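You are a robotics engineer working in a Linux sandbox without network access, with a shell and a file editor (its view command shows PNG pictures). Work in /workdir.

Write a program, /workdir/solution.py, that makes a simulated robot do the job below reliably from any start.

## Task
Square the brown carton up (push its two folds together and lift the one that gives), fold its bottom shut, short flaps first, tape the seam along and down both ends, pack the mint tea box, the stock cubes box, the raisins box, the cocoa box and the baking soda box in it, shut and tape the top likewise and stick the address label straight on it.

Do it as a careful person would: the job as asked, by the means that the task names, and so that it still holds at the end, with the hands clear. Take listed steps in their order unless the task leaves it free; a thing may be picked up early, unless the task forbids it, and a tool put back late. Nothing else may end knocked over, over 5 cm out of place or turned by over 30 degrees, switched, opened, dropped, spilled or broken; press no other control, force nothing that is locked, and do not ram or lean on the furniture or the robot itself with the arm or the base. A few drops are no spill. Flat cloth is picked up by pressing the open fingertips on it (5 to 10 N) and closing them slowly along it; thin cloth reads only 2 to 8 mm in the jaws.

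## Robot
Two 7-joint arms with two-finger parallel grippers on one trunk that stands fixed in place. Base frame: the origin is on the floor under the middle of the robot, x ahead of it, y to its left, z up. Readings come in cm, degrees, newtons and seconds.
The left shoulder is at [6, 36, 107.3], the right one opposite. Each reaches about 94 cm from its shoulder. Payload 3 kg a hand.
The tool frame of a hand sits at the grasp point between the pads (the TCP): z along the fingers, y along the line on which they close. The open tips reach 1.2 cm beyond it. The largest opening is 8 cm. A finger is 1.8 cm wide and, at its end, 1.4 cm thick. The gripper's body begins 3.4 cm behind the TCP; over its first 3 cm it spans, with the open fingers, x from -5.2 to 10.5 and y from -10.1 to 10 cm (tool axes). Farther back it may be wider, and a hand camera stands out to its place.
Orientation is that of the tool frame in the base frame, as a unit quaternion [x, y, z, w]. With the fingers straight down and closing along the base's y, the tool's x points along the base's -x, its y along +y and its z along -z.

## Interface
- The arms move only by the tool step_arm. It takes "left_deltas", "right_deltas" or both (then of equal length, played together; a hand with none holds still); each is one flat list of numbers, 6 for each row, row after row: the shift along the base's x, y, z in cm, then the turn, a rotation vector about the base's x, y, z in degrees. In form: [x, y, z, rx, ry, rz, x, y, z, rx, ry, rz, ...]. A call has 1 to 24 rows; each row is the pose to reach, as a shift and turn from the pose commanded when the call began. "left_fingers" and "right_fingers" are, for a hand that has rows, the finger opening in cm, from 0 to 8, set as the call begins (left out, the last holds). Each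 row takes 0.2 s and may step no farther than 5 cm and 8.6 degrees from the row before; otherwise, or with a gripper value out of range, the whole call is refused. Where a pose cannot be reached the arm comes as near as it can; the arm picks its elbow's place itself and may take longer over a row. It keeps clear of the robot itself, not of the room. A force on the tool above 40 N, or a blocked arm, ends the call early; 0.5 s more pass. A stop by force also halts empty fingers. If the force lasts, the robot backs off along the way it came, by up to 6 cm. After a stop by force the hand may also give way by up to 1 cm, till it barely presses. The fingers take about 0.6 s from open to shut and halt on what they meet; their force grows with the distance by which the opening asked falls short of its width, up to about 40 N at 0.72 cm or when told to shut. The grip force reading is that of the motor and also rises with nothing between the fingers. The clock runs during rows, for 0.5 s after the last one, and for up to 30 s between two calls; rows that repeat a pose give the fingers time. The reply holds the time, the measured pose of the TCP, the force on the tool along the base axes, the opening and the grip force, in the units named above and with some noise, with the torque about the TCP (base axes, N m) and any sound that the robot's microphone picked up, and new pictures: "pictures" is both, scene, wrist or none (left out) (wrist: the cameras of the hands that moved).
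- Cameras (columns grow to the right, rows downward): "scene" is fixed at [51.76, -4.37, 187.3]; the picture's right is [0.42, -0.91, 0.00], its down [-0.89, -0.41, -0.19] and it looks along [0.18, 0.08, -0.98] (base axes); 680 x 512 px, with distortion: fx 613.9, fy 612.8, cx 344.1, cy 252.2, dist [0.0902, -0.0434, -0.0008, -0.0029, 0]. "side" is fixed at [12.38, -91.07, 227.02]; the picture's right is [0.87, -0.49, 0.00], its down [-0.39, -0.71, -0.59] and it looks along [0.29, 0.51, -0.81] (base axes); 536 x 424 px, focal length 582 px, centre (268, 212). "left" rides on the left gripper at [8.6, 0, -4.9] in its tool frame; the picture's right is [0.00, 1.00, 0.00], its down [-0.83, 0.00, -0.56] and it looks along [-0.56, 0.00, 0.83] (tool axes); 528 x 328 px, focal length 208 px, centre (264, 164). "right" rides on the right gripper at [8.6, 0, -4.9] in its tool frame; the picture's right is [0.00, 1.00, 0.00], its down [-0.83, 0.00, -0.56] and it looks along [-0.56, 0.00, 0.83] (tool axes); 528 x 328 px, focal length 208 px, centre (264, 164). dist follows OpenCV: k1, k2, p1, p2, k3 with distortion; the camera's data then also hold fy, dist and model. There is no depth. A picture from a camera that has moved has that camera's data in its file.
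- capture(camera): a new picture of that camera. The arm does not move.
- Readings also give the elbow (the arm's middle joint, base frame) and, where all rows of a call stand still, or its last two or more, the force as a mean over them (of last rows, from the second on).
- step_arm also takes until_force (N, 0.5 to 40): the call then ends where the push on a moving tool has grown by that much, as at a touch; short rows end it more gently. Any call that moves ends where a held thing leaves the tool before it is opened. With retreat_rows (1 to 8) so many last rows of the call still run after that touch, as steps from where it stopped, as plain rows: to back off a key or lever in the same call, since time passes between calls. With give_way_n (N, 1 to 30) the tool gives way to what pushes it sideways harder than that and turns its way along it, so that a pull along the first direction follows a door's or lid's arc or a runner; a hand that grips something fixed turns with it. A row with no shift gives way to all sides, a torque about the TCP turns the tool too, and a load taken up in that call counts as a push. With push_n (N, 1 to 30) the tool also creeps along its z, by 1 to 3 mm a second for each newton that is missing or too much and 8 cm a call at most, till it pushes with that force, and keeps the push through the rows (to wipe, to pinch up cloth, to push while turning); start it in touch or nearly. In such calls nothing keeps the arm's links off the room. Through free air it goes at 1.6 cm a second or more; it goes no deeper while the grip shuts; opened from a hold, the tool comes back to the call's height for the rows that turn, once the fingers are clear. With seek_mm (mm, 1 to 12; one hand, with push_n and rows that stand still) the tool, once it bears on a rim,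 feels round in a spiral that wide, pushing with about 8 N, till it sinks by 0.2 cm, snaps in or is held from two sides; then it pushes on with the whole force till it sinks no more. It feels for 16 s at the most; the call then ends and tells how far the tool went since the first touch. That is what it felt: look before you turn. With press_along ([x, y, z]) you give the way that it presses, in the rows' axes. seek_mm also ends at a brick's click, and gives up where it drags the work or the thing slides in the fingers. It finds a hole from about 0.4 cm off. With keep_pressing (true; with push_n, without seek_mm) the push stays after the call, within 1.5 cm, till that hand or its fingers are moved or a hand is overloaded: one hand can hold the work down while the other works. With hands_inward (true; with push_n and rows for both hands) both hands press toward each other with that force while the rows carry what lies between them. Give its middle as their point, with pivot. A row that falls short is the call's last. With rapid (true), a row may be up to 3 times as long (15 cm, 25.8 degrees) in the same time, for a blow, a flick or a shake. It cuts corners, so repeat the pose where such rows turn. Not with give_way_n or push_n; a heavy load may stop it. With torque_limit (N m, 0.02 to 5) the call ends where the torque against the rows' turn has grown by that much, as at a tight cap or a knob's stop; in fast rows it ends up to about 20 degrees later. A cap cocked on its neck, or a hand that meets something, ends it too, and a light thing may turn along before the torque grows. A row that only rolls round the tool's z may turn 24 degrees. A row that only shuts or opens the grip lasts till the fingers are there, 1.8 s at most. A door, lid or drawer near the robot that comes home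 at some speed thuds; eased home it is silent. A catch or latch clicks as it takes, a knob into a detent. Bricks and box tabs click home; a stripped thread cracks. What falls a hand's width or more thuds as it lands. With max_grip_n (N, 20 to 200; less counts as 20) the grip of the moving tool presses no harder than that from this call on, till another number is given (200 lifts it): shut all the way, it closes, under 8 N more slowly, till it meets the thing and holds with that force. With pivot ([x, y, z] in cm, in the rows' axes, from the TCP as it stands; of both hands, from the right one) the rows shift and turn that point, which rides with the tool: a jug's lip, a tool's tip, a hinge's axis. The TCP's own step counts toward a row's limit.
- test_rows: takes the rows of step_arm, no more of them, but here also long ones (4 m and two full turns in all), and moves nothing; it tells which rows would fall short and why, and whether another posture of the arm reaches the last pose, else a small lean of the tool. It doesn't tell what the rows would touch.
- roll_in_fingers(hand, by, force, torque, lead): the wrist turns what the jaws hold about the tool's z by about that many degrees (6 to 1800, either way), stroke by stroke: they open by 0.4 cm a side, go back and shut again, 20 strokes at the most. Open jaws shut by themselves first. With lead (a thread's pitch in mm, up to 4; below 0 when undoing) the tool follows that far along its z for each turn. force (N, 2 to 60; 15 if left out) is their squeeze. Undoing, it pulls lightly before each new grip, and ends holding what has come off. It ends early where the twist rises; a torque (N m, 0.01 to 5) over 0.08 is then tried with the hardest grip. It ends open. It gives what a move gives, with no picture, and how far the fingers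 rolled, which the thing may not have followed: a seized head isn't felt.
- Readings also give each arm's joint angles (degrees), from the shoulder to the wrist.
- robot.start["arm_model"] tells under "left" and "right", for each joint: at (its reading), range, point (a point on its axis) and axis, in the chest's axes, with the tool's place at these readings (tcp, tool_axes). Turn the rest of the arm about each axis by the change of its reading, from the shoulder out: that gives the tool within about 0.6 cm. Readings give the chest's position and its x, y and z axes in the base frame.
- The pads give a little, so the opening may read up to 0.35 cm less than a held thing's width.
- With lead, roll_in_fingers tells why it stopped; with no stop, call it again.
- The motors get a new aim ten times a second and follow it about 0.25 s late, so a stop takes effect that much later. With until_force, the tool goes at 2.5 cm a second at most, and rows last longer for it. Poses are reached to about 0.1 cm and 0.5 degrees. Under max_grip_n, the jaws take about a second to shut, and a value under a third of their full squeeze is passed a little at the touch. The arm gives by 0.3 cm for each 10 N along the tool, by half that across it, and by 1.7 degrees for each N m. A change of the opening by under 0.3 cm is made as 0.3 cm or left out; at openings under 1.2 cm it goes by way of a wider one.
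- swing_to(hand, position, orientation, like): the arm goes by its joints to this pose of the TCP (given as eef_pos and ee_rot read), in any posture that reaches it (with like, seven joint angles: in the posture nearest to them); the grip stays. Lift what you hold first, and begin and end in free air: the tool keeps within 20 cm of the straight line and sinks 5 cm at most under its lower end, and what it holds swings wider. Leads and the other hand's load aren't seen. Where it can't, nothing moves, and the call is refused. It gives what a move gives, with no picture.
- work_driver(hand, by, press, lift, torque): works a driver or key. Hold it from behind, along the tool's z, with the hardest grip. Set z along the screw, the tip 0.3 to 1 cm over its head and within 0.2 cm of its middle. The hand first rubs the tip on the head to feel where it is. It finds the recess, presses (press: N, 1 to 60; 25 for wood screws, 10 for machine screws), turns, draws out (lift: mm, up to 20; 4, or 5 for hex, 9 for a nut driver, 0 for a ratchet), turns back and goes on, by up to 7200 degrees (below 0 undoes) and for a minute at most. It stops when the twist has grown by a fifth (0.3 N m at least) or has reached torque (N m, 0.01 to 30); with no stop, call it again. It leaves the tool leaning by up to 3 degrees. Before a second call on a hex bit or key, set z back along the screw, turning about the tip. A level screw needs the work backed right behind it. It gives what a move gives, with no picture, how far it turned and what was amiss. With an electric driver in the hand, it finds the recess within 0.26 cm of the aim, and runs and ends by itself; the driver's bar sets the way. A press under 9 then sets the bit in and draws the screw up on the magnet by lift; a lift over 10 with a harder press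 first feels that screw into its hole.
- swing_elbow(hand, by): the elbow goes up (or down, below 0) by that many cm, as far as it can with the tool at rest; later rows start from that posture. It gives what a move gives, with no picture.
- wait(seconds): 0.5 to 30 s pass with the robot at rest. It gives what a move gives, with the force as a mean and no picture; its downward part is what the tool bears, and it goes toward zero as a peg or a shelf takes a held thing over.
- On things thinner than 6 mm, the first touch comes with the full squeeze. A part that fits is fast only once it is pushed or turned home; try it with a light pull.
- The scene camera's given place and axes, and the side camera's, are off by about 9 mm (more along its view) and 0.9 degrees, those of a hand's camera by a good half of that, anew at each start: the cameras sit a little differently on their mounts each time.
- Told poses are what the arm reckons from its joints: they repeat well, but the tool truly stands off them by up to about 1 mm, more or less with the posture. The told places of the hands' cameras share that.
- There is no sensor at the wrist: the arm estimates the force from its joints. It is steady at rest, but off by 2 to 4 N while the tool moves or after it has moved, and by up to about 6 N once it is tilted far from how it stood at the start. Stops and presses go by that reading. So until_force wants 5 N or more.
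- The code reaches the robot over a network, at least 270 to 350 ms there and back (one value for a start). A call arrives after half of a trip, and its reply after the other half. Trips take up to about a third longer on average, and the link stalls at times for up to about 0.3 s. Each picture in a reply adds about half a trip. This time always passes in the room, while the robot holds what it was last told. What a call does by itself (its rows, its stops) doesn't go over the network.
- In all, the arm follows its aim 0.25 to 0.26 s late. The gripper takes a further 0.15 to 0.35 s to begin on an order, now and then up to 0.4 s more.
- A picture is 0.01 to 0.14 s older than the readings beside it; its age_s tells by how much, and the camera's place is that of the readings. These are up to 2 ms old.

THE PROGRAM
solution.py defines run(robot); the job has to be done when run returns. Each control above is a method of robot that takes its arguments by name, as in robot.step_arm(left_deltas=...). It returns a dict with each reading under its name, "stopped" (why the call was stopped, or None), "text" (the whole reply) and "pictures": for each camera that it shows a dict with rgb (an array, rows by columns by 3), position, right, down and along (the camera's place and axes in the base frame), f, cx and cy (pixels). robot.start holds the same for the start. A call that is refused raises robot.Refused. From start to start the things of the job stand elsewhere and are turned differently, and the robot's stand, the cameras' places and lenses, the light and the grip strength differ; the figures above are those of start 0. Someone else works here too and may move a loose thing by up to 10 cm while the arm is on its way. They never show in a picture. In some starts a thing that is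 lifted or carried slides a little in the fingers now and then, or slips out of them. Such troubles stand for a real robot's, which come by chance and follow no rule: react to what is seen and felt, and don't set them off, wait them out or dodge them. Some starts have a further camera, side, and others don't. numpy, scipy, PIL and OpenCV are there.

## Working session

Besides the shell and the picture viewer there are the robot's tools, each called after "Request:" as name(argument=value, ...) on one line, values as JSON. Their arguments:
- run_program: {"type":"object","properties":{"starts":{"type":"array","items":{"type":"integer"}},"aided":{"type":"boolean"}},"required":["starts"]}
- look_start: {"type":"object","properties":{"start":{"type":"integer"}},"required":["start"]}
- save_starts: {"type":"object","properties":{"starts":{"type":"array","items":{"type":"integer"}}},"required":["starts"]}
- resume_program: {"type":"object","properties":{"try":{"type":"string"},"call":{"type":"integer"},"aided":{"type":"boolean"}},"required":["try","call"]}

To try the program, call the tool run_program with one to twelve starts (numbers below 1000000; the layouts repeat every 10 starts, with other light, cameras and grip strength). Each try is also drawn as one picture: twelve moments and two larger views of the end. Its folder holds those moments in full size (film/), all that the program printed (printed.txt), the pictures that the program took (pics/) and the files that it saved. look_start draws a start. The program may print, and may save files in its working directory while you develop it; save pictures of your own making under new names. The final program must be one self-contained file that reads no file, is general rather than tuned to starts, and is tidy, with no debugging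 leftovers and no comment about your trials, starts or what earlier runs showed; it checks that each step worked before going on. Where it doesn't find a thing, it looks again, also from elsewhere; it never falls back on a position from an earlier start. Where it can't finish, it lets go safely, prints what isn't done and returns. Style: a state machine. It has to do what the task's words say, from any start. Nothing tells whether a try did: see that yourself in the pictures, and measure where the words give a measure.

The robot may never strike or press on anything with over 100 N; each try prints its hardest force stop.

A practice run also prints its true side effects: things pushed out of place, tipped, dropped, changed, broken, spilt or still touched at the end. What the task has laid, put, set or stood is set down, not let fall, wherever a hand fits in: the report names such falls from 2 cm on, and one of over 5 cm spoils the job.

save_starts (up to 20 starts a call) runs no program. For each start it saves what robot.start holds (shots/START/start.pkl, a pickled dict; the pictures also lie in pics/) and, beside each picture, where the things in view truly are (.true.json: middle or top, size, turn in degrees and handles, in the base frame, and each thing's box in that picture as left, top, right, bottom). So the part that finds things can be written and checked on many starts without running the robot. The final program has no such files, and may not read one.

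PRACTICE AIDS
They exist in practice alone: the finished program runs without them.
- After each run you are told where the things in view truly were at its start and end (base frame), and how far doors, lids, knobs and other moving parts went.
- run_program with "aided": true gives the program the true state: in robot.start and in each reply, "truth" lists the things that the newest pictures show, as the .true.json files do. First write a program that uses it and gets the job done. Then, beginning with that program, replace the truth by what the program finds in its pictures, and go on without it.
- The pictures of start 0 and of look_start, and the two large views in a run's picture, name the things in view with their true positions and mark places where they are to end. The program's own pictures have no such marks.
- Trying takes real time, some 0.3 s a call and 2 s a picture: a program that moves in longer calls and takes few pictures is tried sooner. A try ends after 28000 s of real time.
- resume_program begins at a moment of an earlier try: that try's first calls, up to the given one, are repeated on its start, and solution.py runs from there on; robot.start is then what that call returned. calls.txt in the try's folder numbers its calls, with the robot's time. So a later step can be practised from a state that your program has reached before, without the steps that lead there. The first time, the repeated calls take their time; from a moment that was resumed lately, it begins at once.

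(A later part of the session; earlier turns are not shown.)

```bash
cd /workdir; wc -l src/*.py; ls dev; cat src/e_job.py
```

```text
   100 src/a_head.py
   177 src/b_shapes.py
   260 src/c_arms.py
   275 src/d_vision.py
  1080 src/e_job.py
  1892 total
base.py
boxviews.pkl
build.py
cam.py
devlib.py
e1.py
e10.py
e11.py
e12.py
e13.py
e14.py
e15.py
e16.py
e17.py
e18.py
e19.py
e2.py
e20.py
e21.py
e22.py
e23.py
e3.py
e30.py
e31.py
e32.py
e33.py
e34.py
e4.py
e40.py
e41.py
e5.py
e6.py
e7.py
e8.py
e9.py
ed.py
fg.sh
fitcam.py
g1.py
g2.py
gunviews.pkl
hook.py
kin.py
lay.py
lens.pkl
lg.sh
mk.sh
mont.py
off.py
p.py
p1.py
p10.py
p11.py
p12.py
p13.py
p14.py
p15.py
p2.py
p3.py
p4.py
p5.py
p6.py
p7.py
p8.py
p9.py
qs.py
sc.py
sh.py
sl.py
st.sh
t.py
t10.py
t11.py
t12.py
t13.py
t14.py
t15.py
t16.py
t17.py
t18.py
t19.py
t2.py
t20.py
t21.py
t22.py
t23.py
t24.py
t25.py
t26.py
t27.py
t28.py
t29.py
t3.py
t30.py
t31.py
t32.py
t33.py
t34.py
t35.py
t36.py
t37.py
t38.py
t39.py
t4.py
t40.py
t41.py
t42.py
t43.py
t44.py
t45.py
t5.py
t6.py
t7.py
t8.py
t9.py
tp.py
tq.py
tr.py
tt.py
vo.py

# ----------------------------------------------------------------------------------------------------------- the job

STEPS = ("square the carton up", "fold its bottom shut", "tape its bottom", "pack the boxes", "fold its top shut",
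         "tape its top", "stick the label on")
TRIES, VISITS = 7, 40
SEAM = -12
LABEL_PLACE = pose((0, 3.4, TOP))
GUN_GRASP, GUN_OPENING = pose((5.6, 0, -0.9), DOWN), 4.2
PRESS, TAIL = 0.35, 4.9
HOLDS = {"near": (turn(Y, -15) @ DOWN, -9, 0), "beside": (turn(X, -45) @ axes(-Z, Y), 6, 5),
         "middle": (turn(X, -35) @ axes(-Z, Y), 4, 0)}
BACK_OF_TABLE = block((96, 110), (-60, 60), (TABLE, TABLE + 25))
PACK_LEAN = 26
HOVER = 8
END = LONG / 2 + CARD
STACKS = {"mint tea": 1, "stock cubes": -1, "raisins": -1, "cocoa": 1, "baking soda": -1}
PINCH_PITCH, LAY_PITCH = 30, 42
SPREAD_OPEN = (-52, -22, -52, -22)
PARKED = {hand: pose((36, 34 * side, 106), DOWN) for hand, side in SIDES.items()}
PARKED_POSTURE = [0, -46, 0, 161, 0, 66, 0]
TAPING_POSTURE = {"right": [2, 44, 19, 70, 92, 54, 63]}
HOLDING_POSTURE = [14, 28, 0, 108, 77, 54, -135]
PEELING_POSTURE = [0, 5, 0, 155, 0, -20, -90]
LAYING_POSTURE = [12, 20, 30, 110, -74, 44, 15]


@dataclasses.dataclass
class Held:
    """A thing in a hand: the hand's pose in the thing's frame, the width gripped and the opening that frees it."""
    thing: Thing
    grasp: np.ndarray
    width: float
    opening: float


def inward_of(flap):
    return turn(Z, 90 * flap) @ Y


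def leaning(flap, lean, camera):
    """Fingers down with the camera to this side, and the wrist leant out over a flap's hinge."""
    return turn(np.cross(inward_of(flap), Z), lean) @ axes(-Z, camera)


def flap_contact(flap, angle, reach, face=1):
    """A point on a flap's outer (1) or inner (-1) face and the normal there, in the carton's frame."""
    inward = inward_of(flap)
    hinge = -inward * (WIDE, LONG)[flap % 2] / 2 + Z * (LONG_HINGE, SHORT_HINGE)[flap % 2]
    outside = Z * sin(angle) - inward * cos(angle)
    return hinge + reach * (inward * sin(angle) + Z * cos(angle)) + outside * CARD * (face > 0), face * outside


def level_slope(corner):
    """The slope of the lower long wall at which both folds of a half-opened carton are equally high."""
    return np.degrees(np.arctan2(WIDE * sin(corner), LONG + WIDE * cos(corner)))


def on_folds(corner, slope, squeeze, slide=0.0, sink=0.0, lean=(0, 0)):
    """Both hands on the folds of a carton that is being opened, in the frame of the flat carton on the table."""
    low = np.array([0, (WIDE - LONG) / 2 + slide, CARD - sink])
    out = Y * (0.3 * sin(corner / 2) - squeeze)
    left = low + LONG * np.array([0, cos(slope), sin(slope)]) + out
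    right = low + WIDE * np.array([0, -cos(corner - slope), sin(corner - slope)]) - out
    upright = {"left": axes(-Z, Y), "right": turn(Z, -70) @ DOWN}
    tilt = {"left": turn(X, -lean[0]), "right": turn(X, lean[1])}
    return {"left": pose(left + tilt["left"] @ [0, 0.9, 1.0], tilt["left"] @ upright["left"]),
            "right": pose(right + tilt["right"] @ [0, -1.32, 0.5], tilt["right"] @ upright["right"])}


def gun_grasp(slid):
    return pose((-slid[0], 0, slid[1])) @ GUN_GRASP @ pose(R=turn(Y, slid[2]))


def gun_at(corner, x, height, tilt):
    """The tape gun with its roller along the end walls and over the seam, this high above the top; tilt 0 is straight down."""
    R = turn(Z, corner - 90) @ axes(-Y, sin(tilt) * X - cos(tilt) * Z)
    return pose(np.array([x, 0, TOP + height]) - R @ ROLLER, R)


def on_butt(angle, camera):
    """The hand that lets the gun down by its butt, this far from upright, in the frame of the lying gun."""
    out, up = 1.15 * BUTT_TO_NOSE * (1 - sin(angle)), BUTT_TO_NOSE * cos(angle) + TABLE - GUN_HEIGHT
    return pose(BUTT + [out, 0, up], turn(Y, -45 * cos(angle)) @ axes(-Z, camera))


def on_long_walls(turned, squeeze, lift):
    """Both hands on the long walls of a carton that is being turned over, in the frame of its place on the table."""
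    height = np.interp(turned, [0, 180], [BOTTOM_UP - 1.6, UPRIGHT + 1.6]) - TABLE + lift
    hands = {}
    for hand, side in SIDES.items():
        R = turn(Y, turned) @ axes(-side * Y, -Z) @ turn(Y, np.interp(turned, [0, 180], [36, -30]))
        hands[hand] = tip_on(R, np.array([0, side * (WIDE / 2 + CARD - squeeze), height]), side * Y)
    return hands


def on_label(past, height, pitch=LAY_PITCH):
    """The hand with its fingertips this far past the label's near end and this high above it, in the label's frame."""
    R = turn(Y, -pitch) @ axes(-Z, -Y)
    return pose(np.array([past - LABEL_LONG / 2, 0, height]) - TIP * R[:, 2], R)


def ways_of(frame, stances):
    return {hand: [frame @ stance[hand] for stance in stances] for hand in stances[0]}


def goals_of(frame, stance):
    return {hand: frame @ T for hand, T in stance.items()}


class Job:
    """Each state is a method that does one step, checks it and returns the next state."""

    def __init__(self, robot):
        self.arms = Arms(robot)
        self.lenses = {camera: np.zeros(7) for camera in ("scene",) + HANDS}
        self.carton = Carton([70, 4, 0, 2, 0, 0, 0, 0])
        self.gun, self.label = Gun([66, -25, 0]), Label([66, -38, 0])
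        self.boxes = [Box(name, [72, 30, 0]) for name in BOXES]
        self.packed, self.held, self.steps = [], {}, list(STEPS)
        self.edge = self.left_limit = self.spot = self.gun_home = self.slid = self.at_hand = self.interrupted = None
        self.taped = self.peeled = False

    # Looking

    def view(self, camera):
        picture = self.arms.robot.capture(camera=camera)["pictures"][camera]
        return View(picture, self.lenses[camera], self.arms.solids(forearms=camera == "scene"))

    def things(self):
        return [self.carton, self.gun, self.label] + self.boxes

    def obstacles(self, *but):
        return [solid for thing in self.things() if thing not in but for solid in thing.solids()]

    def floor(self):
        """A height at which a hand passes over everything."""
        return np.vstack(self.obstacles())[:, 2].max() + 2.5

    def travel(self, goals, like=None, **options):
        """Takes hands to their goals over everything, but a load as low as the things on its way allow."""
        for hand in self.held if list(self.held) == list(goals) else ():
            others = self.obstacles(self.held[hand].thing)
            for floor in np.arange(TABLE + 2.5, self.floor(), 3):
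                way = self.arms.route(hand, goals[hand], floor, (like or {}).get(hand))
                if way and self.arms.clears(hand, way[:-1], others) and self.arms.apart({hand: way}):
                    if self.arms.follow({hand: way}, **options):
                        return
                    break
        self.arms.travel(goals, self.floor(), like=like, **options)

    def park(self, *hands):
        """Takes hands out of the way, and their arms back to an easy posture if they have drifted from it."""
        self.travel({hand: PARKED[hand] for hand in hands or HANDS})
        for hand in hands or HANDS:
            if hand not in self.held and np.abs(self.arms.read(hand, "joint angles") - PARKED_POSTURE).max() > 22:
                self.arms.swing(hand, PARKED[hand], PARKED_POSTURE)

    def views_from(self, target, stations):
        """The views of hands that look at the target from these azimuths (each to its own side), elevations and distances."""
        goals = {}
        for hand, (azimuth, elevation, away) in stations.items():
            tries = (view_pose(target, SIDES[hand] * min(azimuth + by, 170), elevation - by / 4, away + by / 5) for by in range(0, 120, 10))
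            T = next((T for T in tries if self.arms.reaches(hand, T)), None)
            if T is not None:
                goals[hand] = self.arms.raised(hand, T, self.floor())
        if goals:
            self.travel(goals)
        return [self.view(hand) for hand in goals]

    def look_for(self, thing, views, hands, radius=14):
        """Finds a thing in these views, or else from above and from other sides."""
        taken = [BACK_OF_TABLE + 2 * X] + (self.carton.solids() + self.gun.solids() if thing in self.boxes else [])
        if locate(thing, views, radius, taken):
            return
        self.park()
        views = [self.view("scene")]
        for station, hand in itertools.product(((160, 55, 34), (110, 45, 34)), hands):
            if locate(thing, views, 28, taken):
                return
            views = self.views_from(thing.pose()[:3, 3], {hand: station}) + views
            self.park(hand)
        expect(locate(thing, views, 28, taken), f"the {thing.name} is not to be seen")

    def look_at_carton(self, corner=3.0, flaps=(6, 6, 6, 6)):
        """Measures the carton from both sides; corner and flaps say how far those angles may be from the expected."""
        self.carton.spread[3:] = corner, *flaps
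        middle = self.carton.pose()[:3, 3]
        views = self.views_from(middle, {hand: (120 + side * self.carton.numbers[2], 42, 36) for hand, side in SIDES.items()})
        views.insert(0, self.view("scene"))
        self.look_for(self.carton, views, HANDS)
        for flap in (4, 6) if flaps[0] >= 15 else ():
            now = self.carton.numbers
            fits = [fit(self.carton.shape, np.r_[now[:flap], angle, now[flap + 1:]], self.carton.spread, views)
                    for angle in (now[flap], -55, -20, 15, 50)]
            self.carton.numbers = max(fits, key=lambda fitted: fitted[1] + 0.04 * (fitted is fits[0]))[0]
        return views

    def approach_carton(self, stance, **options):
        """Takes the hands to a stance at the carton and makes sure from there that the carton has stayed in its place."""
        self.travel(stance(), **options)
        if not self.carton_in_place():
            self.look_at_carton()
            self.travel(stance(), **options)

    def carton_in_place(self):
        return fit(self.carton.shape, self.carton.numbers, self.carton.spread / 20, [self.view("scene")], reaches=(3, 3))[1] > LIKELY

    def take_carton(self):
        """Presses both hands on the standing carton's long walls; returns how far on_long_walls has turned for that."""
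        turned = 180 * (self.carton.height == UPRIGHT)
        like = dict.fromkeys(HANDS, HOLDING_POSTURE + turned * np.eye(7)[6])
        self.park()
        self.approach_carton(lambda: goals_of(self.flat_frame(), on_long_walls(turned, -3, 0.1)), opening=8, like=like)
        for hand in HANDS:
            self.arms.lift_elbow(hand)
        self.arms.move(goals_of(self.flat_frame(), on_long_walls(turned, -0.3, 0)), step=1, hold=2)
        self.arms.move(goals_of(self.flat_frame(), on_long_walls(turned, 0.4, 0)), step=0.4, hold=3)
        return turned

    def bring_carton_back(self):
        """Slides the standing carton back to its spot if it has left it."""
        if np.max(np.divide(gap(self.flat_frame(), self.flat_frame(self.spot)), (2.5, 7))) > 1:
            turned = self.take_carton()
            self.arms.move(ways_of(np.eye(4), [goals_of(blend(self.flat_frame(), self.flat_frame(self.spot), share), on_long_walls(turned, 0.4, 0.1))
                                               for share in np.linspace(0, 1, 6)]), step=1, degrees=2, hold=2)
            self.carton.numbers[:3] = self.spot
            self.arms.move(goals_of(self.flat_frame(), on_long_walls(turned, -4, 0.1)), step=1.5)
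            self.look_at_carton()

    def flat_frame(self, numbers=None):
        return level(*(self.carton.numbers if numbers is None else numbers)[:3], TABLE)

    # Holding

    def take(self, hand, thing, width, opening, force=HARDEST):
        """Shuts the fingers on a thing of this width."""
        self.held[hand] = Held(thing, None, width, opening)
        self.note_grasp(hand, np.linalg.inv(thing.pose()) @ self.arms.aim[hand])
        self.arms.grip(hand, 0, force)
        expect(self.holds(hand) and abs(self.arms.read(hand, "opening") - width) < 0.6, f"the {thing.name} is not in the fingers")

    def reach_and_take(self, hand, thing, grasp, *grip):
        """Goes along the fingers to a grasp, given in the thing's frame, and takes the thing."""
        T = thing.pose() @ grasp
        self.arms.move({hand: T @ pose(-Z * 4.5)}, step=2.5)
        expect(not self.arms.touch(hand, T, step=0.6, force=10), f"the fingers do not get round the {thing.name}")
        self.take(hand, thing, *grip)

    def note_grasp(self, hand, grasp):
        thing, self.held[hand].grasp = self.held[hand].thing, grasp
        self.arms.load[hand] = [apply(np.linalg.inv(thing.pose() @ grasp), solid) for solid in thing.solids()]

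    def holds(self, hand):
        return self.arms.read(hand, "opening") > max(self.held[hand].width / 2, self.held[hand].width - 2) - 0.1

    def let_go(self, hand):
        self.arms.load[hand] = []
        self.arms.grip(hand, self.held.pop(hand).opening)

    def set_down(self, hand, T):
        """Carries what the hand holds to this pose of the hand, lowers it until it stands, lets go and draws back."""
        self.travel({hand: shifted(T, Z * 3)}, step=3.5, degrees=7)
        expect(self.holds(hand), f"the {self.held[hand].thing.name} has left the fingers")
        self.arms.touch(hand, shifted(T, -Z * 1.5), step=0.2, force=7)
        self.let_go(hand)
        self.arms.move({hand: self.arms.aim[hand] @ pose(-Z * 5)}, step=2)

    def has_room(self, hand, opening, obstacles, *way):
        """Whether the arm reaches these poses, and it and the hand are clear of the table and the obstacles on the way."""
        rooms = [solid for leg in zip(way, way[1:]) for solid in hand_at(opening, *leg)]
        return (np.vstack(rooms)[:, 2].min() > TABLE + 0.4 and self.arms.reaches(hand, *way)
                and clearance(rooms + [self.arms.forearm(hand, T) for T in way], obstacles) > 0.5)

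    def presses_on(self, hand, point, opening, obstacles):
        """The poses in which the fingertips can press on a point from above."""
        for lean, side in itertools.product((0, 15, 28, 40, 50), (0, 22, -22, 45, -45, 68, -68, 90)):
< truncated lines 405-934 >
...s:
                self.roll((far - 0.6, 0, 0), step=0.6, hold=2)
                return self.tape_seam
        self.roll((END + 4, -TAIL, 0), step=2)
        raise Trouble("the tape does not stick")

    def tape_seam(self):
        """Rolls the tape over the far edge, feels for the top and runs along the seam, while the left hand makes way."""
        self.roll((END + 0.6, 1, 3), (END + 0.2, 2.0, 6), (END - 1, 2.2, 8), step=0.6, degrees=3, hold=2)
        self.follow_gun()
        expect(self.arms.touch("right", self.gun_pose(END - 1, -0.5, 8), step=0.1, force=6), "the roller does not meet the carton")
        held, top = self.held["right"], ROLLER_RADIUS - PRESS
        held.grasp = shifted(held.grasp, X * (self.gun_pose(END - 1, ROLLER_RADIUS, 8) - self.arms.aim["right"])[2, 3])
        self.roll((END - 1, top, 8), (END - 7, top, 8), step=0.6, hold=2)
        self.hold_carton(("near", 4), ("near", 4, 18), ("beside", 5, 12), ("beside", 2))
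        self.arms.lift_elbow("left")
        self.hold_carton(("beside", -0.8), step=0.7, hold=2)
        self.follow_gun()
        self.roll((END - 7, top, 8), (END - 12, top, 0), (0.3 - END, top, 0), step=0.8, degrees=2, hold=2)
        return self.end_tape

    def end_tape(self):
        """Rolls the tape down the near wall and cuts it by tilting the gun."""
        self.roll((-END - 0.8, 1.6, 15), (-END - 2, 0.9, 40), (-END - 2.3, -0.9, 80), step=3, degrees=6)
        self.hold_carton(("beside", 1.5), ("middle", 1.5), ("middle", 0.4), ("middle", -0.7), step=1.5, hold=1)
        self.follow_carton()
        self.follow_gun()
        self.roll((-END - 0.45, -0.9, 80), (0.1 - END, -TAIL, 80), step=0.4, hold=1)
        self.arms.sounds.clear()
        for tilt in (35, 25, 15):
            if "snap" not in self.arms.sounds:
                self.follow_gun()
                self.roll((-END - 0.1, -TAIL, 58), (-END - 0.2, -TAIL, tilt), step=3, degrees=6, hold=1)
        self.roll((-END - (3 if "snap" in self.arms.sounds else 11), -TAIL, 35), step=2)
        self.hold_carton(("middle", 5), ("middle", 8, 22), step=3.5)
        self.carton.numbers[4:], self.taped = 90, True
        return self.return_gun

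    def return_gun(self):
        """Lays the gun back where it was found."""
        self.gun.numbers = self.free_place(self.gun_home)
        self.set_down("right", self.gun.pose() @ self.held["right"].grasp)
        if not np.array_equal(self.gun.numbers, self.gun_home):
            self.slide_gun(self.gun_home)
        self.gun_home, self.taped = None, False
        return self.check_tape

    def check_tape(self):
        """Looks at the seam and at both ends, and has them taped again where tape is missing."""
        views = self.look_at_carton(flaps=(15, 0.1, 15, 0.1))
        expect(min(self.carton.numbers[[4, 6]]) > 72, "the long flaps are not shut")
        self.carton.numbers[4:] = 90
        for hand, other, flap in (("left", "right", 3), ("right", "left", 1)):
            out = -inward_of(flap)
            poses = (self.carton.pose() @ pose(Z * (TOP + 8) + out * (END + 1), leaning(flap, lean, out)) for lean in range(0, -41, -5))
            self.park(other)
            self.travel({hand: self.arms.first_reached(hand, poses)}, opening=8)
            views.append(self.view(hand))
        expect(not bare_places(self.carton, views), "tape is missing")
        self.done("tape its top" if self.carton.height == UPRIGHT else "tape its bottom")
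        return self.take_label if self.carton.height == UPRIGHT else self.turn_over

    def turn_over(self):
        """Holds the carton between both hands, lifts it and rolls it over its ends."""
        self.bring_carton_back()
        self.take_carton()
        frame = self.flat_frame()
        lifts = [(0, 2), (20, 5), *[(turned, 7.5) for turned in range(45, 136, 15)], (150, 7), (165, 5), (180, 2)]
        self.arms.move(ways_of(frame, [on_long_walls(turned, 0.4, lift) for turned, lift in lifts]), step=2, degrees=5, hold=2)
        self.arms.move(goals_of(frame, on_long_walls(180, 0.4, 0)), step=0.5, hold=2)
        self.arms.move(goals_of(frame, on_long_walls(180, -4, 0.1)), step=1.5)
        self.carton = Carton([*self.carton.numbers[:3], 180 - self.carton.numbers[3], 0, 0, 0, 0], UPRIGHT)
        self.look_at_carton()
        return self.spread_flaps

    def spread_flaps(self):
        """Bends the top flaps outward, so that the hand fits in with a box."""
        def stance(flaps, angle, back=0.0):
            hands = {}
            for hand, flap in zip(("right", "left"), flaps):
                point, normal = flap_contact(flap, angle, 5.3, face=-1)
                aside = turn(X, -12 * (flap == 3))
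                leans = (aside @ leaning(flap, lean, -X if flap % 2 else -inward_of(flap)) for lean in range(20, -41, -5))
                hands[hand] = self.arms.first_reached(hand, (self.carton.pose() @ tip_on(R, point + back * normal, normal) for R in leans))
            return hands

        for flaps, last in (((0, 2), -86), ((1, 3), -42)):
            first = max(*self.carton.numbers[4:][list(flaps)], 0)
            self.approach_carton(lambda: {hand: shifted(T, Z * 6) for hand, T in stance(flaps, first, 2).items()}, opening=0)
            self.arms.move(stance(flaps, first, 2), step=2)
            self.arms.move(ways_of(np.eye(4), [stance(flaps, angle) for angle in np.linspace(first, last, 8)]), step=1.5, degrees=5)
            self.arms.wait(4)
            self.arms.move(ways_of(np.eye(4), [stance(flaps, 0.7 * last), stance(flaps, 0.45 * last, 1)]), step=1.5, degrees=5)
            self.carton.numbers[4:][list(flaps)] = 0.58 * last
        self.look_at_carton(flaps=(12,) * 4)
        expect(np.all(self.carton.numbers[4:] < (-30, -6, -30, -6)), "the flaps do not stay open")
        self.park("right")
        return self.pack

    def pack(self):
        """Puts the next box on one of two stacks in the carton's middle, where the short flaps pass them."""
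        box = self.boxes[0]
        self.at_hand, (grasp, opening) = 0, next(iter(self.easiest_grasps(box, True)), (None, None))
        if grasp is None:
            around = [apply(box.pose(), centred(24, 24, 4))]
            expect(self.move_aside(box, []) or self.drag_box(box)
                   or any(self.move_aside(other, around) for other in self.boxes[1:] if clearance(other.solids(), around) < 1),
                   f"the {box.name} box cannot be reached")
            return self.pack
        if not self.pick(box, grasp, opening):
            return self.pack
        side = STACKS[box.name]
        own, other = (sum(packed.size[2] for packed in self.packed if STACKS[packed.name] == stack) for stack in (side, -side))
        over, wall = max(own, other) + 0.8, (WIDE - box.size[0]) / 2 + 0.25

        def place(out, height):
            yaw = 90 * side * np.sign(grasp[0, 0])
            return self.carton.pose() @ level(0, side * out, yaw, CARD - TOP + height + box.size[2] / 2) @ grasp

        self.carton.spread[3:] = 1, 4, 4, 4, 4
        self.look_for(self.carton, [self.view("scene")], ["right"])
        self.approach_carton(lambda: {"left": place(2.8, 15)}, step=3.5, degrees=7)
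        expect(self.holds("left"), f"the {box.name} box has left the fingers")
        self.arms.move({"left": place(2.8, over)}, step=2)
        self.arms.move({"left": place(wall, over)}, step=0.4)
        self.arms.move({"left": place(wall, own + 0.8)}, step=1, hold=1)
        self.arms.touch("left", place(wall, own - 1.5), step=0.2, force=6)
        expect(gap(self.arms.at("left"), place(wall, own))[0] < 1, f"the {box.name} box does not go into its place")
        self.let_go("left")
        self.arms.move({"left": [place(wall, own + 2), place(2.8, own + 6), place(2.8, 14)]}, step=2)
        self.packed.append(self.boxes.pop(0))
        if self.boxes:
            return self.pack
        self.done("pack the boxes")
        self.look_at_carton()
        return self.fold_short_flaps

    def find_box(self):
        """Finds the box that was last at hand wherever and however it has come to lie, and lays it flat on the table."""
        self.park()
        box = self.boxes[self.at_hand] = FallenBox(self.boxes[self.at_hand])
        views = [self.view("scene")]
        self.look_for(box, views, ["left"], radius=35)
        for station in ((170, 55, 26), (110, 50, 26)):
            views += self.views_from(box.pose()[:3, 3], {"left": station})
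        self.look_for(box, views, ["left"], radius=6)
        T = box.pose()
        if abs(T[2, 2]) < 0.96 or box.numbers[5] > 1.5:
            self.park()
            expect(self.lay_flat(box), f"the fallen {box.name} box cannot be reached")
            return self.find_box
        self.boxes[self.at_hand] = Box(box.name, [*T[:2, 3], yaw_of(T)])
        return self.pack if self.carton.height else self.make_room

    def take_label(self):
        """Pinches the end of the label that stands out from its feeder and peels it off."""
        def pinch(past, height):
            return self.label.pose() @ on_label(past, height, PINCH_PITCH)

        self.park()
        self.arms.grip("right", 3)
        self.arms.swing("right", self.label.pose() @ on_label(-2, 14), PEELING_POSTURE)
        self.arms.move({"right": pinch(-2, 6)}, step=2)
        before = self.view("right")
        self.look_for(self.label, [before], ["right"])
        if gap(self.arms.aim["right"], pinch(-2, 6))[0] > 1.5:
            return self.take_label
        self.arms.move({"right": [pinch(-2, 3), pinch(-1.5, 1.0), pinch(-0.5, 0.1), pinch(1.9, 0.1)]}, step=1)
        self.arms.grip("right", 1.4)
        self.arms.attempt({"right": pinch(1.9, 0.8)})
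        self.arms.grip("right", 0)
        self.arms.move({"right": [pinch(1.9, 2), pinch(1.9, 5)]}, step=0.5)
        self.arms.move({"right": self.label.pose() @ on_label(-2, 14)}, step=1)
        self.peeled = whiteness(self.label, self.view("right")) < 0.6 * whiteness(self.label, before)
        expect(self.peeled, "the label is still on its feeder")
        return self.lay_label

    def lay_label(self):
        """Sets the label's far end on the carton, rolls the rest down and lets go."""
        self.arms.bend("right", self.carton.pose() @ LABEL_PLACE @ on_label(1.8, 20), LAYING_POSTURE)
        self.approach_carton(lambda: {"right": self.carton.pose() @ LABEL_PLACE @ on_label(1.8, 12)})
        place = self.carton.pose() @ LABEL_PLACE
        self.arms.move({"right": [place @ on_label(*at) for at in ((4.5, 8), (4.3, 6.5), (3.2, 5), (2.6, 3.5), (2.2, 2.2))]}, step=0.5, hold=2)
        self.arms.grip("right", 2)
        self.peeled = False
        self.arms.move({"right": place @ on_label(-3, 2.8)}, step=0.5)
        self.arms.move({"right": place @ on_label(-8, 8)}, step=2)
        return self.press_label

    def press_label(self):
        """Finds the label on the carton and presses it on from end to end."""
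        views = self.look_at_carton(flaps=(0.1,) * 4)
        place = self.carton.pose() @ LABEL_PLACE
        label = Label([*place[:2, 3], yaw_of(place)], place[2, 3])
        expect(locate(label, views, 8, []), "the label is not on the carton")

        def touch(x, height):
            return label.pose() @ pose((x, 0, TIP + height), DOWN)

        self.travel({"right": touch(5, 2)}, opening=3)
        for x in np.linspace(5, -5, 7):
            self.arms.move({"right": [touch(x, 1), touch(x, 0.2), touch(x, -0.5)]}, step=0.8, hold=3)
            self.arms.move({"right": touch(x, 1)}, step=0.8)
        expect(abs(wrap(label.numbers[2] - yaw_of(place))) < 8, "the label is not straight")
        self.done("stick the label on")
        return None

    def recover(self):
        """Clears the hands, looks at how the carton stands now and picks the state to go on with."""
        state = self.interrupted
        if state in (self.tape_seam, self.end_tape) and "right" in self.held and self.holds("right"):
            self.arms.attempt({"right": shifted(self.arms.at("right"), Z * 12)}, step=2)
        self.clear_hands()
        if state in (self.survey, self.make_room, self.pack, self.find_box):
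            return state if self.at_hand is None else self.find_box
        self.look_at_carton(corner=12, flaps=(20,) * 4)
        if not self.carton.height:
            return self.stand_up if abs(self.carton.numbers[3] - 90) < 15 else self.make_room
        if self.gun_home is not None:
            return self.find_gun
        if state in (self.fold_long_flaps, self.take_gun, self.check_tape):
            shut = self.carton.numbers[[4, 6]]
            return self.take_gun if min(shut) > 40 else self.fold_long_flaps if max(shut) > 20 else self.fold_short_flaps
        return state

    # The machine

    def done(self, step):
        self.steps = [other for other in self.steps if other != step]

    def clear_hands(self):
        """Puts back what the hands hold and takes them away from the work."""
        self.arms.aim = {hand: self.arms.at(hand) for hand in HANDS}
        for hand in [hand for hand in self.held if not self.holds(hand)]:
            self.let_go(hand)
        for hand, held in list(self.held.items()):
            self.park(*(other for other in HANDS if other != hand))
            self.set_down(hand, held.thing.pose() @ held.grasp)
        self.park()

    def stand_down(self):
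        """Ends with the hands empty and clear; what cannot be put back is lowered where it is."""
        for _ in range(TRIES):
            try:
                if self.peeled:
                    self.peeled = False
                    self.travel({"right": self.label.pose() @ on_label(2, 6, 0)})
                    self.arms.grip("right", 3)
                return self.clear_hands()
            except Trouble:
                for hand in list(self.held):
                    T = self.arms.at(hand)
                    self.arms.attempt({hand: pose((*T[:2, 3], TABLE), T[:3, :3])}, step=0.5, until_force=7)
                    self.arms.attempt({hand: self.arms.aim[hand]}, opening=self.held.pop(hand).opening, hold=3)
                    self.arms.load[hand] = []
        print("The hands are not clear of the work.")

    def run(self, state=None):
        state, troubles, visits = state or self.survey, collections.Counter(), collections.Counter()
        while state and visits[state] < VISITS:
            visits[state] += 1
            try:
                state = state()
            except Trouble as trouble:
                print(f"{state.__name__}: {trouble}")
                self.interrupted = self.interrupted if state == self.recover else state
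                troubles[self.interrupted, len(self.steps), len(self.packed)] += 1
                state = self.recover if max(troubles.values()) < TRIES else None
        self.stand_down()
        print(f"Not done: {'; '.join(self.steps)}" if self.steps else "The carton is packed, taped and labelled.")


def run(robot):
    Job(robot).run()
```

```bash
cd /workdir; sed -n 275,560p src/e_job.py
```

```text
    def presses_on(self, hand, point, opening, obstacles):
        """The poses in which the fingertips can press on a point from above."""
        for lean, side in itertools.product((0, 15, 28, 40, 50), (0, 22, -22, 45, -45, 68, -68, 90)):
            T = tip_on(turn(Z, side) @ turn(Y, -lean) @ DOWN, point, Z, opening)
            if self.has_room(hand, opening, obstacles, T, shifted(T, Z * 15)):
                yield T

    def fallen_grasp(self, hand, thing, across, centre, out, opening, way_up):
        """Takes the hand over a grasp that closes across an axis of a thing, this far out from a centre; returns it or None."""
        others, down = self.obstacles(thing) + [BACK_OF_TABLE], -thing.pose()[2, :3]
        for lean, side in itertools.product((0, 15, -15, 30, -30, 45, -45), (1, -1)):
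            along = turn(across, lean) @ unit(down - (down @ across) * across)
            grasp = pose(centre - out * along, axes(along, side * np.cross(across, along)))
            T = thing.pose() @ grasp
            if (clearance(hand_at(opening, T), thing.solids()) > 0.3
                    and self.has_room(hand, opening, others, T @ pose(-Z * HOVER), T, *(shifted(T, by) for by in way_up))):
                self.travel({hand: T @ pose(-Z * HOVER)}, opening=opening)
                return grasp
        return None

    def drag(self, hand, T, motions):
        """Presses the fingertips on a thing and takes it through these motions over the table."""
        expect(self.arms.touch(hand, shifted(T, -Z * 2), step=0.4, force=6), "the fingers meet nothing")
        T, press = self.arms.aim[hand], dict(push_n=13, press_along=[0, 0, -1], keep_pressing=True)
        self.arms.move({hand: T}, hold=4, **press)
        self.arms.move({hand: [motion @ T for motion in motions]}, step=1, degrees=4, **press)
        self.arms.shift([hand], Z * 6, step=2)
        self.arms.aim[hand] = self.arms.at(hand)

    # Boxes

    def grasps(self, box, packing):
        """Poses of the left hand round a box, in its frame, with their openings.

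        For packing it is taken high up and off its middle, so that the hand fits into the carton with it.
        """
        back, depth = (5.4 - box.size[0] / 2, 1.0) if packing else (0, min(1.8, box.size[2] - 1.3))
        for lean in (PACK_LEAN,) if packing else (0, 15, 28, 40, 50, -15):
            for quarter in (0, 2) if packing else range(4):
                R = turn(Z, 90 * quarter) @ turn(Y, -lean) @ axes(-Z, X)
                tips = turn(Z, 90 * quarter) @ [-back, 0, box.size[2] / 2 - depth]
                yield pose(tips - TIP * R[:, 2], R), min(box.size[1 - quarter % 2] + 2, 8)

    def can_take(self, T, opening, obstacles):
        return self.has_room("left", opening, obstacles, T, shifted(T, Z * 22))

    def usable_grasps(self, box, packing, obstacles, numbers=None):
        return (grasp for grasp in self.grasps(box, packing) if self.can_take(box.pose(numbers) @ grasp[0], grasp[1], obstacles))

    def easiest_grasps(self, box, packing):
        grasps = self.usable_grasps(box, packing, self.obstacles(box))
        return sorted(grasps, key=lambda grasp: self.arms.strain("left", box.pose() @ grasp[0]))

    def hover(self, box, grasp, opening):
        """Takes the left hand over a box and looks at it from there; returns whether it stands where it was thought to."""
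        before, self.at_hand = box.pose(), self.boxes.index(box)
        self.travel({"left": shifted(before @ grasp, Z * HOVER)}, opening=opening)
        self.look_for(box, [self.view("left")], ["left"])
        return np.max(np.divide(gap(before, box.pose()), (1.5, 10))) < 1 and gap(self.arms.aim["left"], before @ grasp)[0] < HOVER + 1

    def pick(self, box, grasp, opening):
        """Takes a box, unless it turns out to stand elsewhere."""
        if not self.hover(box, grasp, opening):
            return False
        T = box.pose() @ grasp
        self.arms.move({"left": [shifted(T, Z * 5), shifted(T, Z * 3)]}, step=2)
        expect(not self.arms.touch("left", T, step=0.6, force=10), f"the fingers do not get round the {box.name} box")
        self.take("left", box, np.abs(grasp[:3, 1]) @ box.size, opening)
        self.arms.shift(["left"], Z * 5, step=2)
        return True

    def on_table(self, place):
        return self.edge + 5 < place[0] < 94 and place[1] < self.left_limit + 1

    def drag_box(self, box):
        """Drags a box to the nearest place where the fingers get round it; returns whether there is a way."""
        others = self.obstacles(box)
        presses = list(self.presses_on("left", apply(box.pose(), Z * box.size[2] / 2), 0, others))
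        for far, way in itertools.product((4, 7, 10, 14), range(0, 360, 30)):
            by = far * np.array([cos(way), sin(way), 0])
            numbers = box.numbers + by
            swept = np.vstack(box.solids(box.numbers + by / 4) + box.solids(numbers))
            if presses and self.on_table(numbers) and clearance([swept], others) > 0.5 and any(self.usable_grasps(box, False, others, numbers)):
                for T in presses:
                    if self.has_room("left", 0, others, T, shifted(T, by)):
                        if self.hover(box, np.linalg.inv(box.pose()) @ T, 0):
                            self.drag("left", T, [pose(by)])
                            box.numbers = numbers
                        return True
        return False

    def places_for(self, box):
        """Places and turns for a box on the table, the nearest first."""
        places = [[x, y] for x in np.arange(self.edge + 6, 86, 2.0) for y in np.arange(self.left_limit, self.spot[1] + 18, -2.0)]
        places.sort(key=lambda place: np.hypot(*(place - box.numbers[:2])) - 2 * min(place[1] - self.spot[1], 28))
        yaws = sorted(range(0, 360, 45), key=lambda yaw: abs(wrap(yaw - box.numbers[2])))
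        return [np.array([*place, yaw]) for place in places for yaw in yaws]

    def move_aside(self, box, keep_out):
        """Sets a box down clear of some solids and where the hand can take it for packing; returns whether there is a way."""
        others, later = self.obstacles(box), self.obstacles(box, self.carton) + self.opened_carton().solids()
        grasps = self.easiest_grasps(box, False)
        for room, numbers in itertools.product((3, 1), self.places_for(box) if grasps else ()):
            if clearance(box.solids(numbers), others + keep_out) > room and any(self.usable_grasps(box, True, later, numbers)):
                for grasp, opening in grasps:
                    T = box.pose(numbers) @ grasp
                    if self.can_take(T, opening, others) and self.arms.strain("left", T) < 60 / room:
                        if self.pick(box, grasp, opening):
                            self.set_down("left", T)
                            box.numbers = numbers
                        return True
        return False

    def lay_flat(self, box):
        """Takes a fallen box and sets it down on the table, leaning toward its broad side; returns whether it could."""
        others, upright = self.obstacles(box), np.abs(box.pose()[2, :3])
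        across = Y if upright[1] < 0.5 else X
        width = across @ box.size
        grasp = self.fallen_grasp("left", box, across, 0 * Z, upright @ box.size / 2 - 0.9, min(width + 2, 8), [Z * 12])
        for numbers, over in itertools.product(self.places_for(box) if grasp is not None else (), (0, 180)):
            R = turn(Z, numbers[2]) @ turn(across, over)
            along = R @ grasp[:3, 2]
            R = turn(np.cross(Z, along) + 1e-9 * X, np.clip(np.degrees(np.arccos(-along[2])) - 50, 0, 42)) @ R
            leant = pose((*numbers[:2], TABLE - (box.corners @ R[2]).min()), R)
            T = leant @ grasp
            if clearance([apply(leant, box.corners)], others) > 3 and self.has_room("left", 8, others, T, T @ pose(-Z * 5), shifted(T, Z * 12)):
                self.reach_and_take("left", box, grasp, width, min(width + 2, 8))
                self.set_down("left", T)
                box.numbers[:3] = numbers
                return True
        return False

    # The tape gun

    def look_at_gun(self):
        """Takes the right hand over the gun's handle and measures the gun from there."""
        for _ in range(3):
            before = self.gun.pose()
            self.travel({"right": before @ shifted(GUN_GRASP, Z * 12)}, opening=GUN_OPENING)
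            view = self.view("right")
            self.look_for(self.gun, [view], ["right"])
            if gap(before, self.gun.pose())[0] < 1.5 and gap(self.arms.aim["right"], before @ GUN_GRASP)[0] < 13:
                return
        raise Trouble("the tape gun does not stay in its place")

    def free_place(self, numbers, *way):
        """The nearest place for the gun at which the hand has room for a way, given in the gun's frame."""
        others = self.obstacles(self.gun)
        for by in sorted((np.array([x, y, 0]) for x in np.arange(-9, 9.5) for y in np.arange(-9, 9.5)), key=np.linalg.norm):
            gun = Gun(numbers + by)
            if (not by.any() or clearance(gun.solids(), others) > 0.8) and self.has_room(
                    "right", GUN_OPENING, others, *(gun.pose() @ T for T in way or (GUN_GRASP, shifted(GUN_GRASP, Z * HOVER)))):
                return gun.numbers
        raise Trouble("there is no room for the hand at the tape gun")

    def room_at_handle(self, T):
        """How much room the fingers have round the handle of a gun that lies at this pose."""
        return clearance(hand_at(GUN_OPENING, T @ GUN_GRASP)[:2], self.obstacles(self.gun))

    def grip_gun(self, grasp, width=2.2, opening=GUN_OPENING, force=HARDEST):
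        self.reach_and_take("right", self.gun, grasp, width, opening, force)

    def follow_gun(self):
        """Measures how the gun lies in the fingers, and notes that if it has slid; returns whether the grip is still good."""
        def shape(slid):
            return placed(self.arms.at("right") @ level(0, *slid[3:], 0) @ np.linalg.inv(gun_grasp(slid)), self.gun.parts())

        view = self.view("right")
        view.masked = hand_at(2.2, self.arms.at("right"))
        support = self.slid is not None and view.shows(shape(self.slid))
        for guess in itertools.product((0, 3, 6), (0, 2.5), (0, -15, 15, 35), (0,), (0, 5, -5)):
            if support < 0.75:
                fitted = fit(shape, guess, [2, 1, 8, 0.3, 3], [view], reaches=(20, 14, 14, 9, 9, 6, 4, 3, 3))
                self.slid, support = max((self.slid, support), fitted, key=lambda pair: pair[1])
        expect(self.holds("right") and support > LIKELY, "the gun has left the fingers")
        before, now = (apply(np.linalg.inv(grasp), ROLLER) for grasp in (self.held["right"].grasp, gun_grasp(self.slid)))
        if np.linalg.norm(now - before) > 0.8:
            self.note_grasp("right", gun_grasp(self.slid))
        return np.all(np.abs(self.slid[:3]) < (2, 1, 15))

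    def slide_gun(self, numbers):
        """Slides the gun over the table by the top of its handle, where the hand's body passes over the feeder."""
        grasp = shifted(GUN_GRASP, Z * 2.4)
        self.grip_gun(grasp)
        self.arms.move({"right": self.gun.pose(numbers) @ grasp}, step=0.6, degrees=3)
        self.let_go("right")
        self.gun.numbers = numbers.copy()
        self.arms.shift(["right"], Z * 5, step=2)

    def gun_pose(self, *place):
        return self.carton.pose() @ gun_at(self.carton.numbers[3], *place) @ self.held["right"].grasp

    def roll(self, *places, **options):
        self.arms.move({"right": [self.gun_pose(*place) for place in places]}, **options)

    def hold_carton(self, *places, **options):
        """Takes the left fingertips through places that are each given as a hold, a height above it and a way aside."""
        self.arms.move({"left": [self.holding(*place) for place in places]}, **options)

    def holding(self, hold, height, aside=0):
        R, x, y = HOLDS[hold]
        return self.carton.pose() @ tip_on(R, np.array([x, y + aside, TOP + height]), Z, 4)

    def follow_carton(self):
        """Notes how far the holding hand has pushed the carton."""
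        shut, views = np.r_[self.carton.numbers[:4], [90] * 4], [self.view("left"), self.view("scene")]
        numbers, support = fit(self.carton.shape, shut, [0.5, 1, 3, *[0.1] * 5], views)
        if support > LIKELY:
            self.carton.numbers[:3] = numbers[:3]

    # The fallen gun

    def tip_gun(self):
        """Takes the gun that stands on edge by its roll and sets it down leaning toward its plate; returns whether it could."""
        grasp = self.fallen_grasp("right", self.gun, Z, ROLL, 3.8, 8, [Z * 10])
        if grasp is None:
            return False
        others, (x, y, _) = self.obstacles(self.gun) + [BACK_OF_TABLE], apply(Gun(self.gun_home).pose(), ROLL)
        for yaw, ahead, aside in itertools.product((0, -20, 20, -45, 45, -90, 90, 180), (-6, 0, -12), (-3, 0, -6, 3)):
            flat = level(x + ahead, y + aside, yaw, GUN_HEIGHT) @ pose(-ROLL)
            R = turn(np.cross(Z, (flat @ grasp)[:3, 2]), 50) @ flat[:3, :3]
            T = pose([x + ahead, y + aside, TABLE - ((self.gun.corners - ROLL) @ R[2]).min()], R) @ pose(-ROLL) @ grasp
            if (clearance([apply(flat, self.gun.corners)], others) > 1 and self.room_at_handle(flat) > 2
                    and self.has_room("right", 8, others, T @ pose(-Z * 5), T, shifted(T, Z * 10))):
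                self.grip_gun(grasp, 4.9, 8)
                self.set_down("right", T)
                self.gun.numbers[:3] = *flat[:2, 3], yaw
                return True
        return False

    def hang_gun(self):
        """Lifts the gun by its butt until it hangs, and lets it down in its place; returns whether it could."""
        toward_nose = self.gun.pose()[:3, 0] * [1, 1, 0] * (self.gun.pose()[0, 0] < 0)
        up = TABLE + BUTT_TO_NOSE + 3 - apply(self.gun.pose(), BUTT)[2]
        way_up = [Z * up * share + toward_nose * ahead for share, ahead in ((0.5, 3), (0.8, 11), (1, 22))]
        grasp = self.fallen_grasp("right", self.gun, Y, BUTT, 0.5, 5, way_up)
        if grasp is None:
            return False
        camera = -np.sign(grasp[1, 1]) * X
        way_down = [on_butt(angle, camera) for angle in np.linspace(15, 84, 10)]
        home = Gun(self.free_place(self.gun_home, *way_down[::3]))
        self.grip_gun(grasp, 2.2, 5, LIGHTEST)
        self.arms.move({"right": [shifted(self.arms.aim["right"], by) for by in way_up]}, step=1.5)
        self.arms.load["right"] = [block((-4, 4), (-6, 6), (0, BUTT_TO_NOSE - 2))]
        self.travel({"right": home.pose() @ pose((0, 0, BUTT_TO_NOSE + 1), axes(-Z, camera))}, step=2, degrees=6)
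        self.arms.move({"right": [home.pose() @ T for T in [shifted(way_down[0], Z * 4)] + way_down]}, step=1.5, degrees=5, hold=2)
        self.let_go("right")
        self.arms.shift(["right"], Z * 6, step=2)
        self.gun.numbers[:3] = home.numbers
        return True

    def drag_gun(self):
        """Drags the gun by its top toward the front of its place, and turns it lengthwise as far as there is room."""
        def clear(motion):
            return clearance([apply(motion, solid) for solid in self.gun.solids()], others) > 0

        others, top = self.obstacles(self.gun) + [BACK_OF_TABLE], apply(self.gun.pose(), (12, 1.4, 0))
        top[2] = apply(self.gun.pose(), self.gun.corners[:60])[:, 2].max()
        goal, askew = np.array([self.edge + 11, self.gun_home[1], top[2]]), wrap(yaw_of(self.gun.pose()), 180)
        turns = [-askew, 180 * np.sign(askew) - askew]
        drags = [(by, yaw) for by in itertools.product(range(-24, 13, 4), range(-24, 13, 4), [0])
                 for yaw in (*turns, *np.divide(turns, 2), 0) if abs(yaw) < 125 and np.hypot(np.linalg.norm(by), yaw / 5) > 5]
        drags.sort(key=lambda drag: np.linalg.norm(top + drag[0] - goal) + abs(wrap(askew + drag[1], 180)) / 5)
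        points = [(top, 4), (top - 2 * X - Y, 4), (top - 4 * X - 2 * Y, 0), (apply(self.gun.pose(), -2 * X) + Z * 1.6, 0)]
        choices = ([(hand, T) for hand in HANDS[::-1] for T in self.presses_on(hand, *point, others)] for point in points)
        presses, (_, opening) = next(filter(lambda pair: pair[0], zip(choices, points)), ([], points[0]))
        for by, yaw in drags[:150]:
            motions = [pose(top + share * np.array(by), turn(Z, share * yaw)) @ pose(-top) for share in np.linspace(0.1, 1, 10)]
            for hand, T in presses if all(map(clear, motions)) else ():
                way = [motion @ T for motion in motions[::3]]
                if self.has_room(hand, opening, others, T, *way) and self.arms.kinematics[hand].follow(way, self.arms.kinematics[hand].posture(T)) is not None:
                    self.park()
                    self.travel({hand: shifted(T, Z * HOVER)}, opening=opening, like={hand: self.arms.kinematics[hand].posture(T)})
                    self.gun.numbers[:3] = *(motions[-1] @ self.gun.pose())[:2, 3], self.gun.numbers[2] + yaw
                    return self.drag(hand, T, motions)
        raise Trouble("the tape gun cannot be reached")

    # The flat carton

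    def opened_carton(self):
        """The carton as it stands, or will stand, for packing."""
        return self.carton if self.carton.height == UPRIGHT else Carton([*self.spot, 90, *SPREAD_OPEN], UPRIGHT)

    def opening_room(self, numbers):
        """The room that the flat carton takes up on its way to this place, and the hands at its folds there."""
        frame, slab = self.flat_frame(numbers), centred(HIGH + 2 * FLAP, LONG + WIDE, 1.5) + Z * 0.75
```

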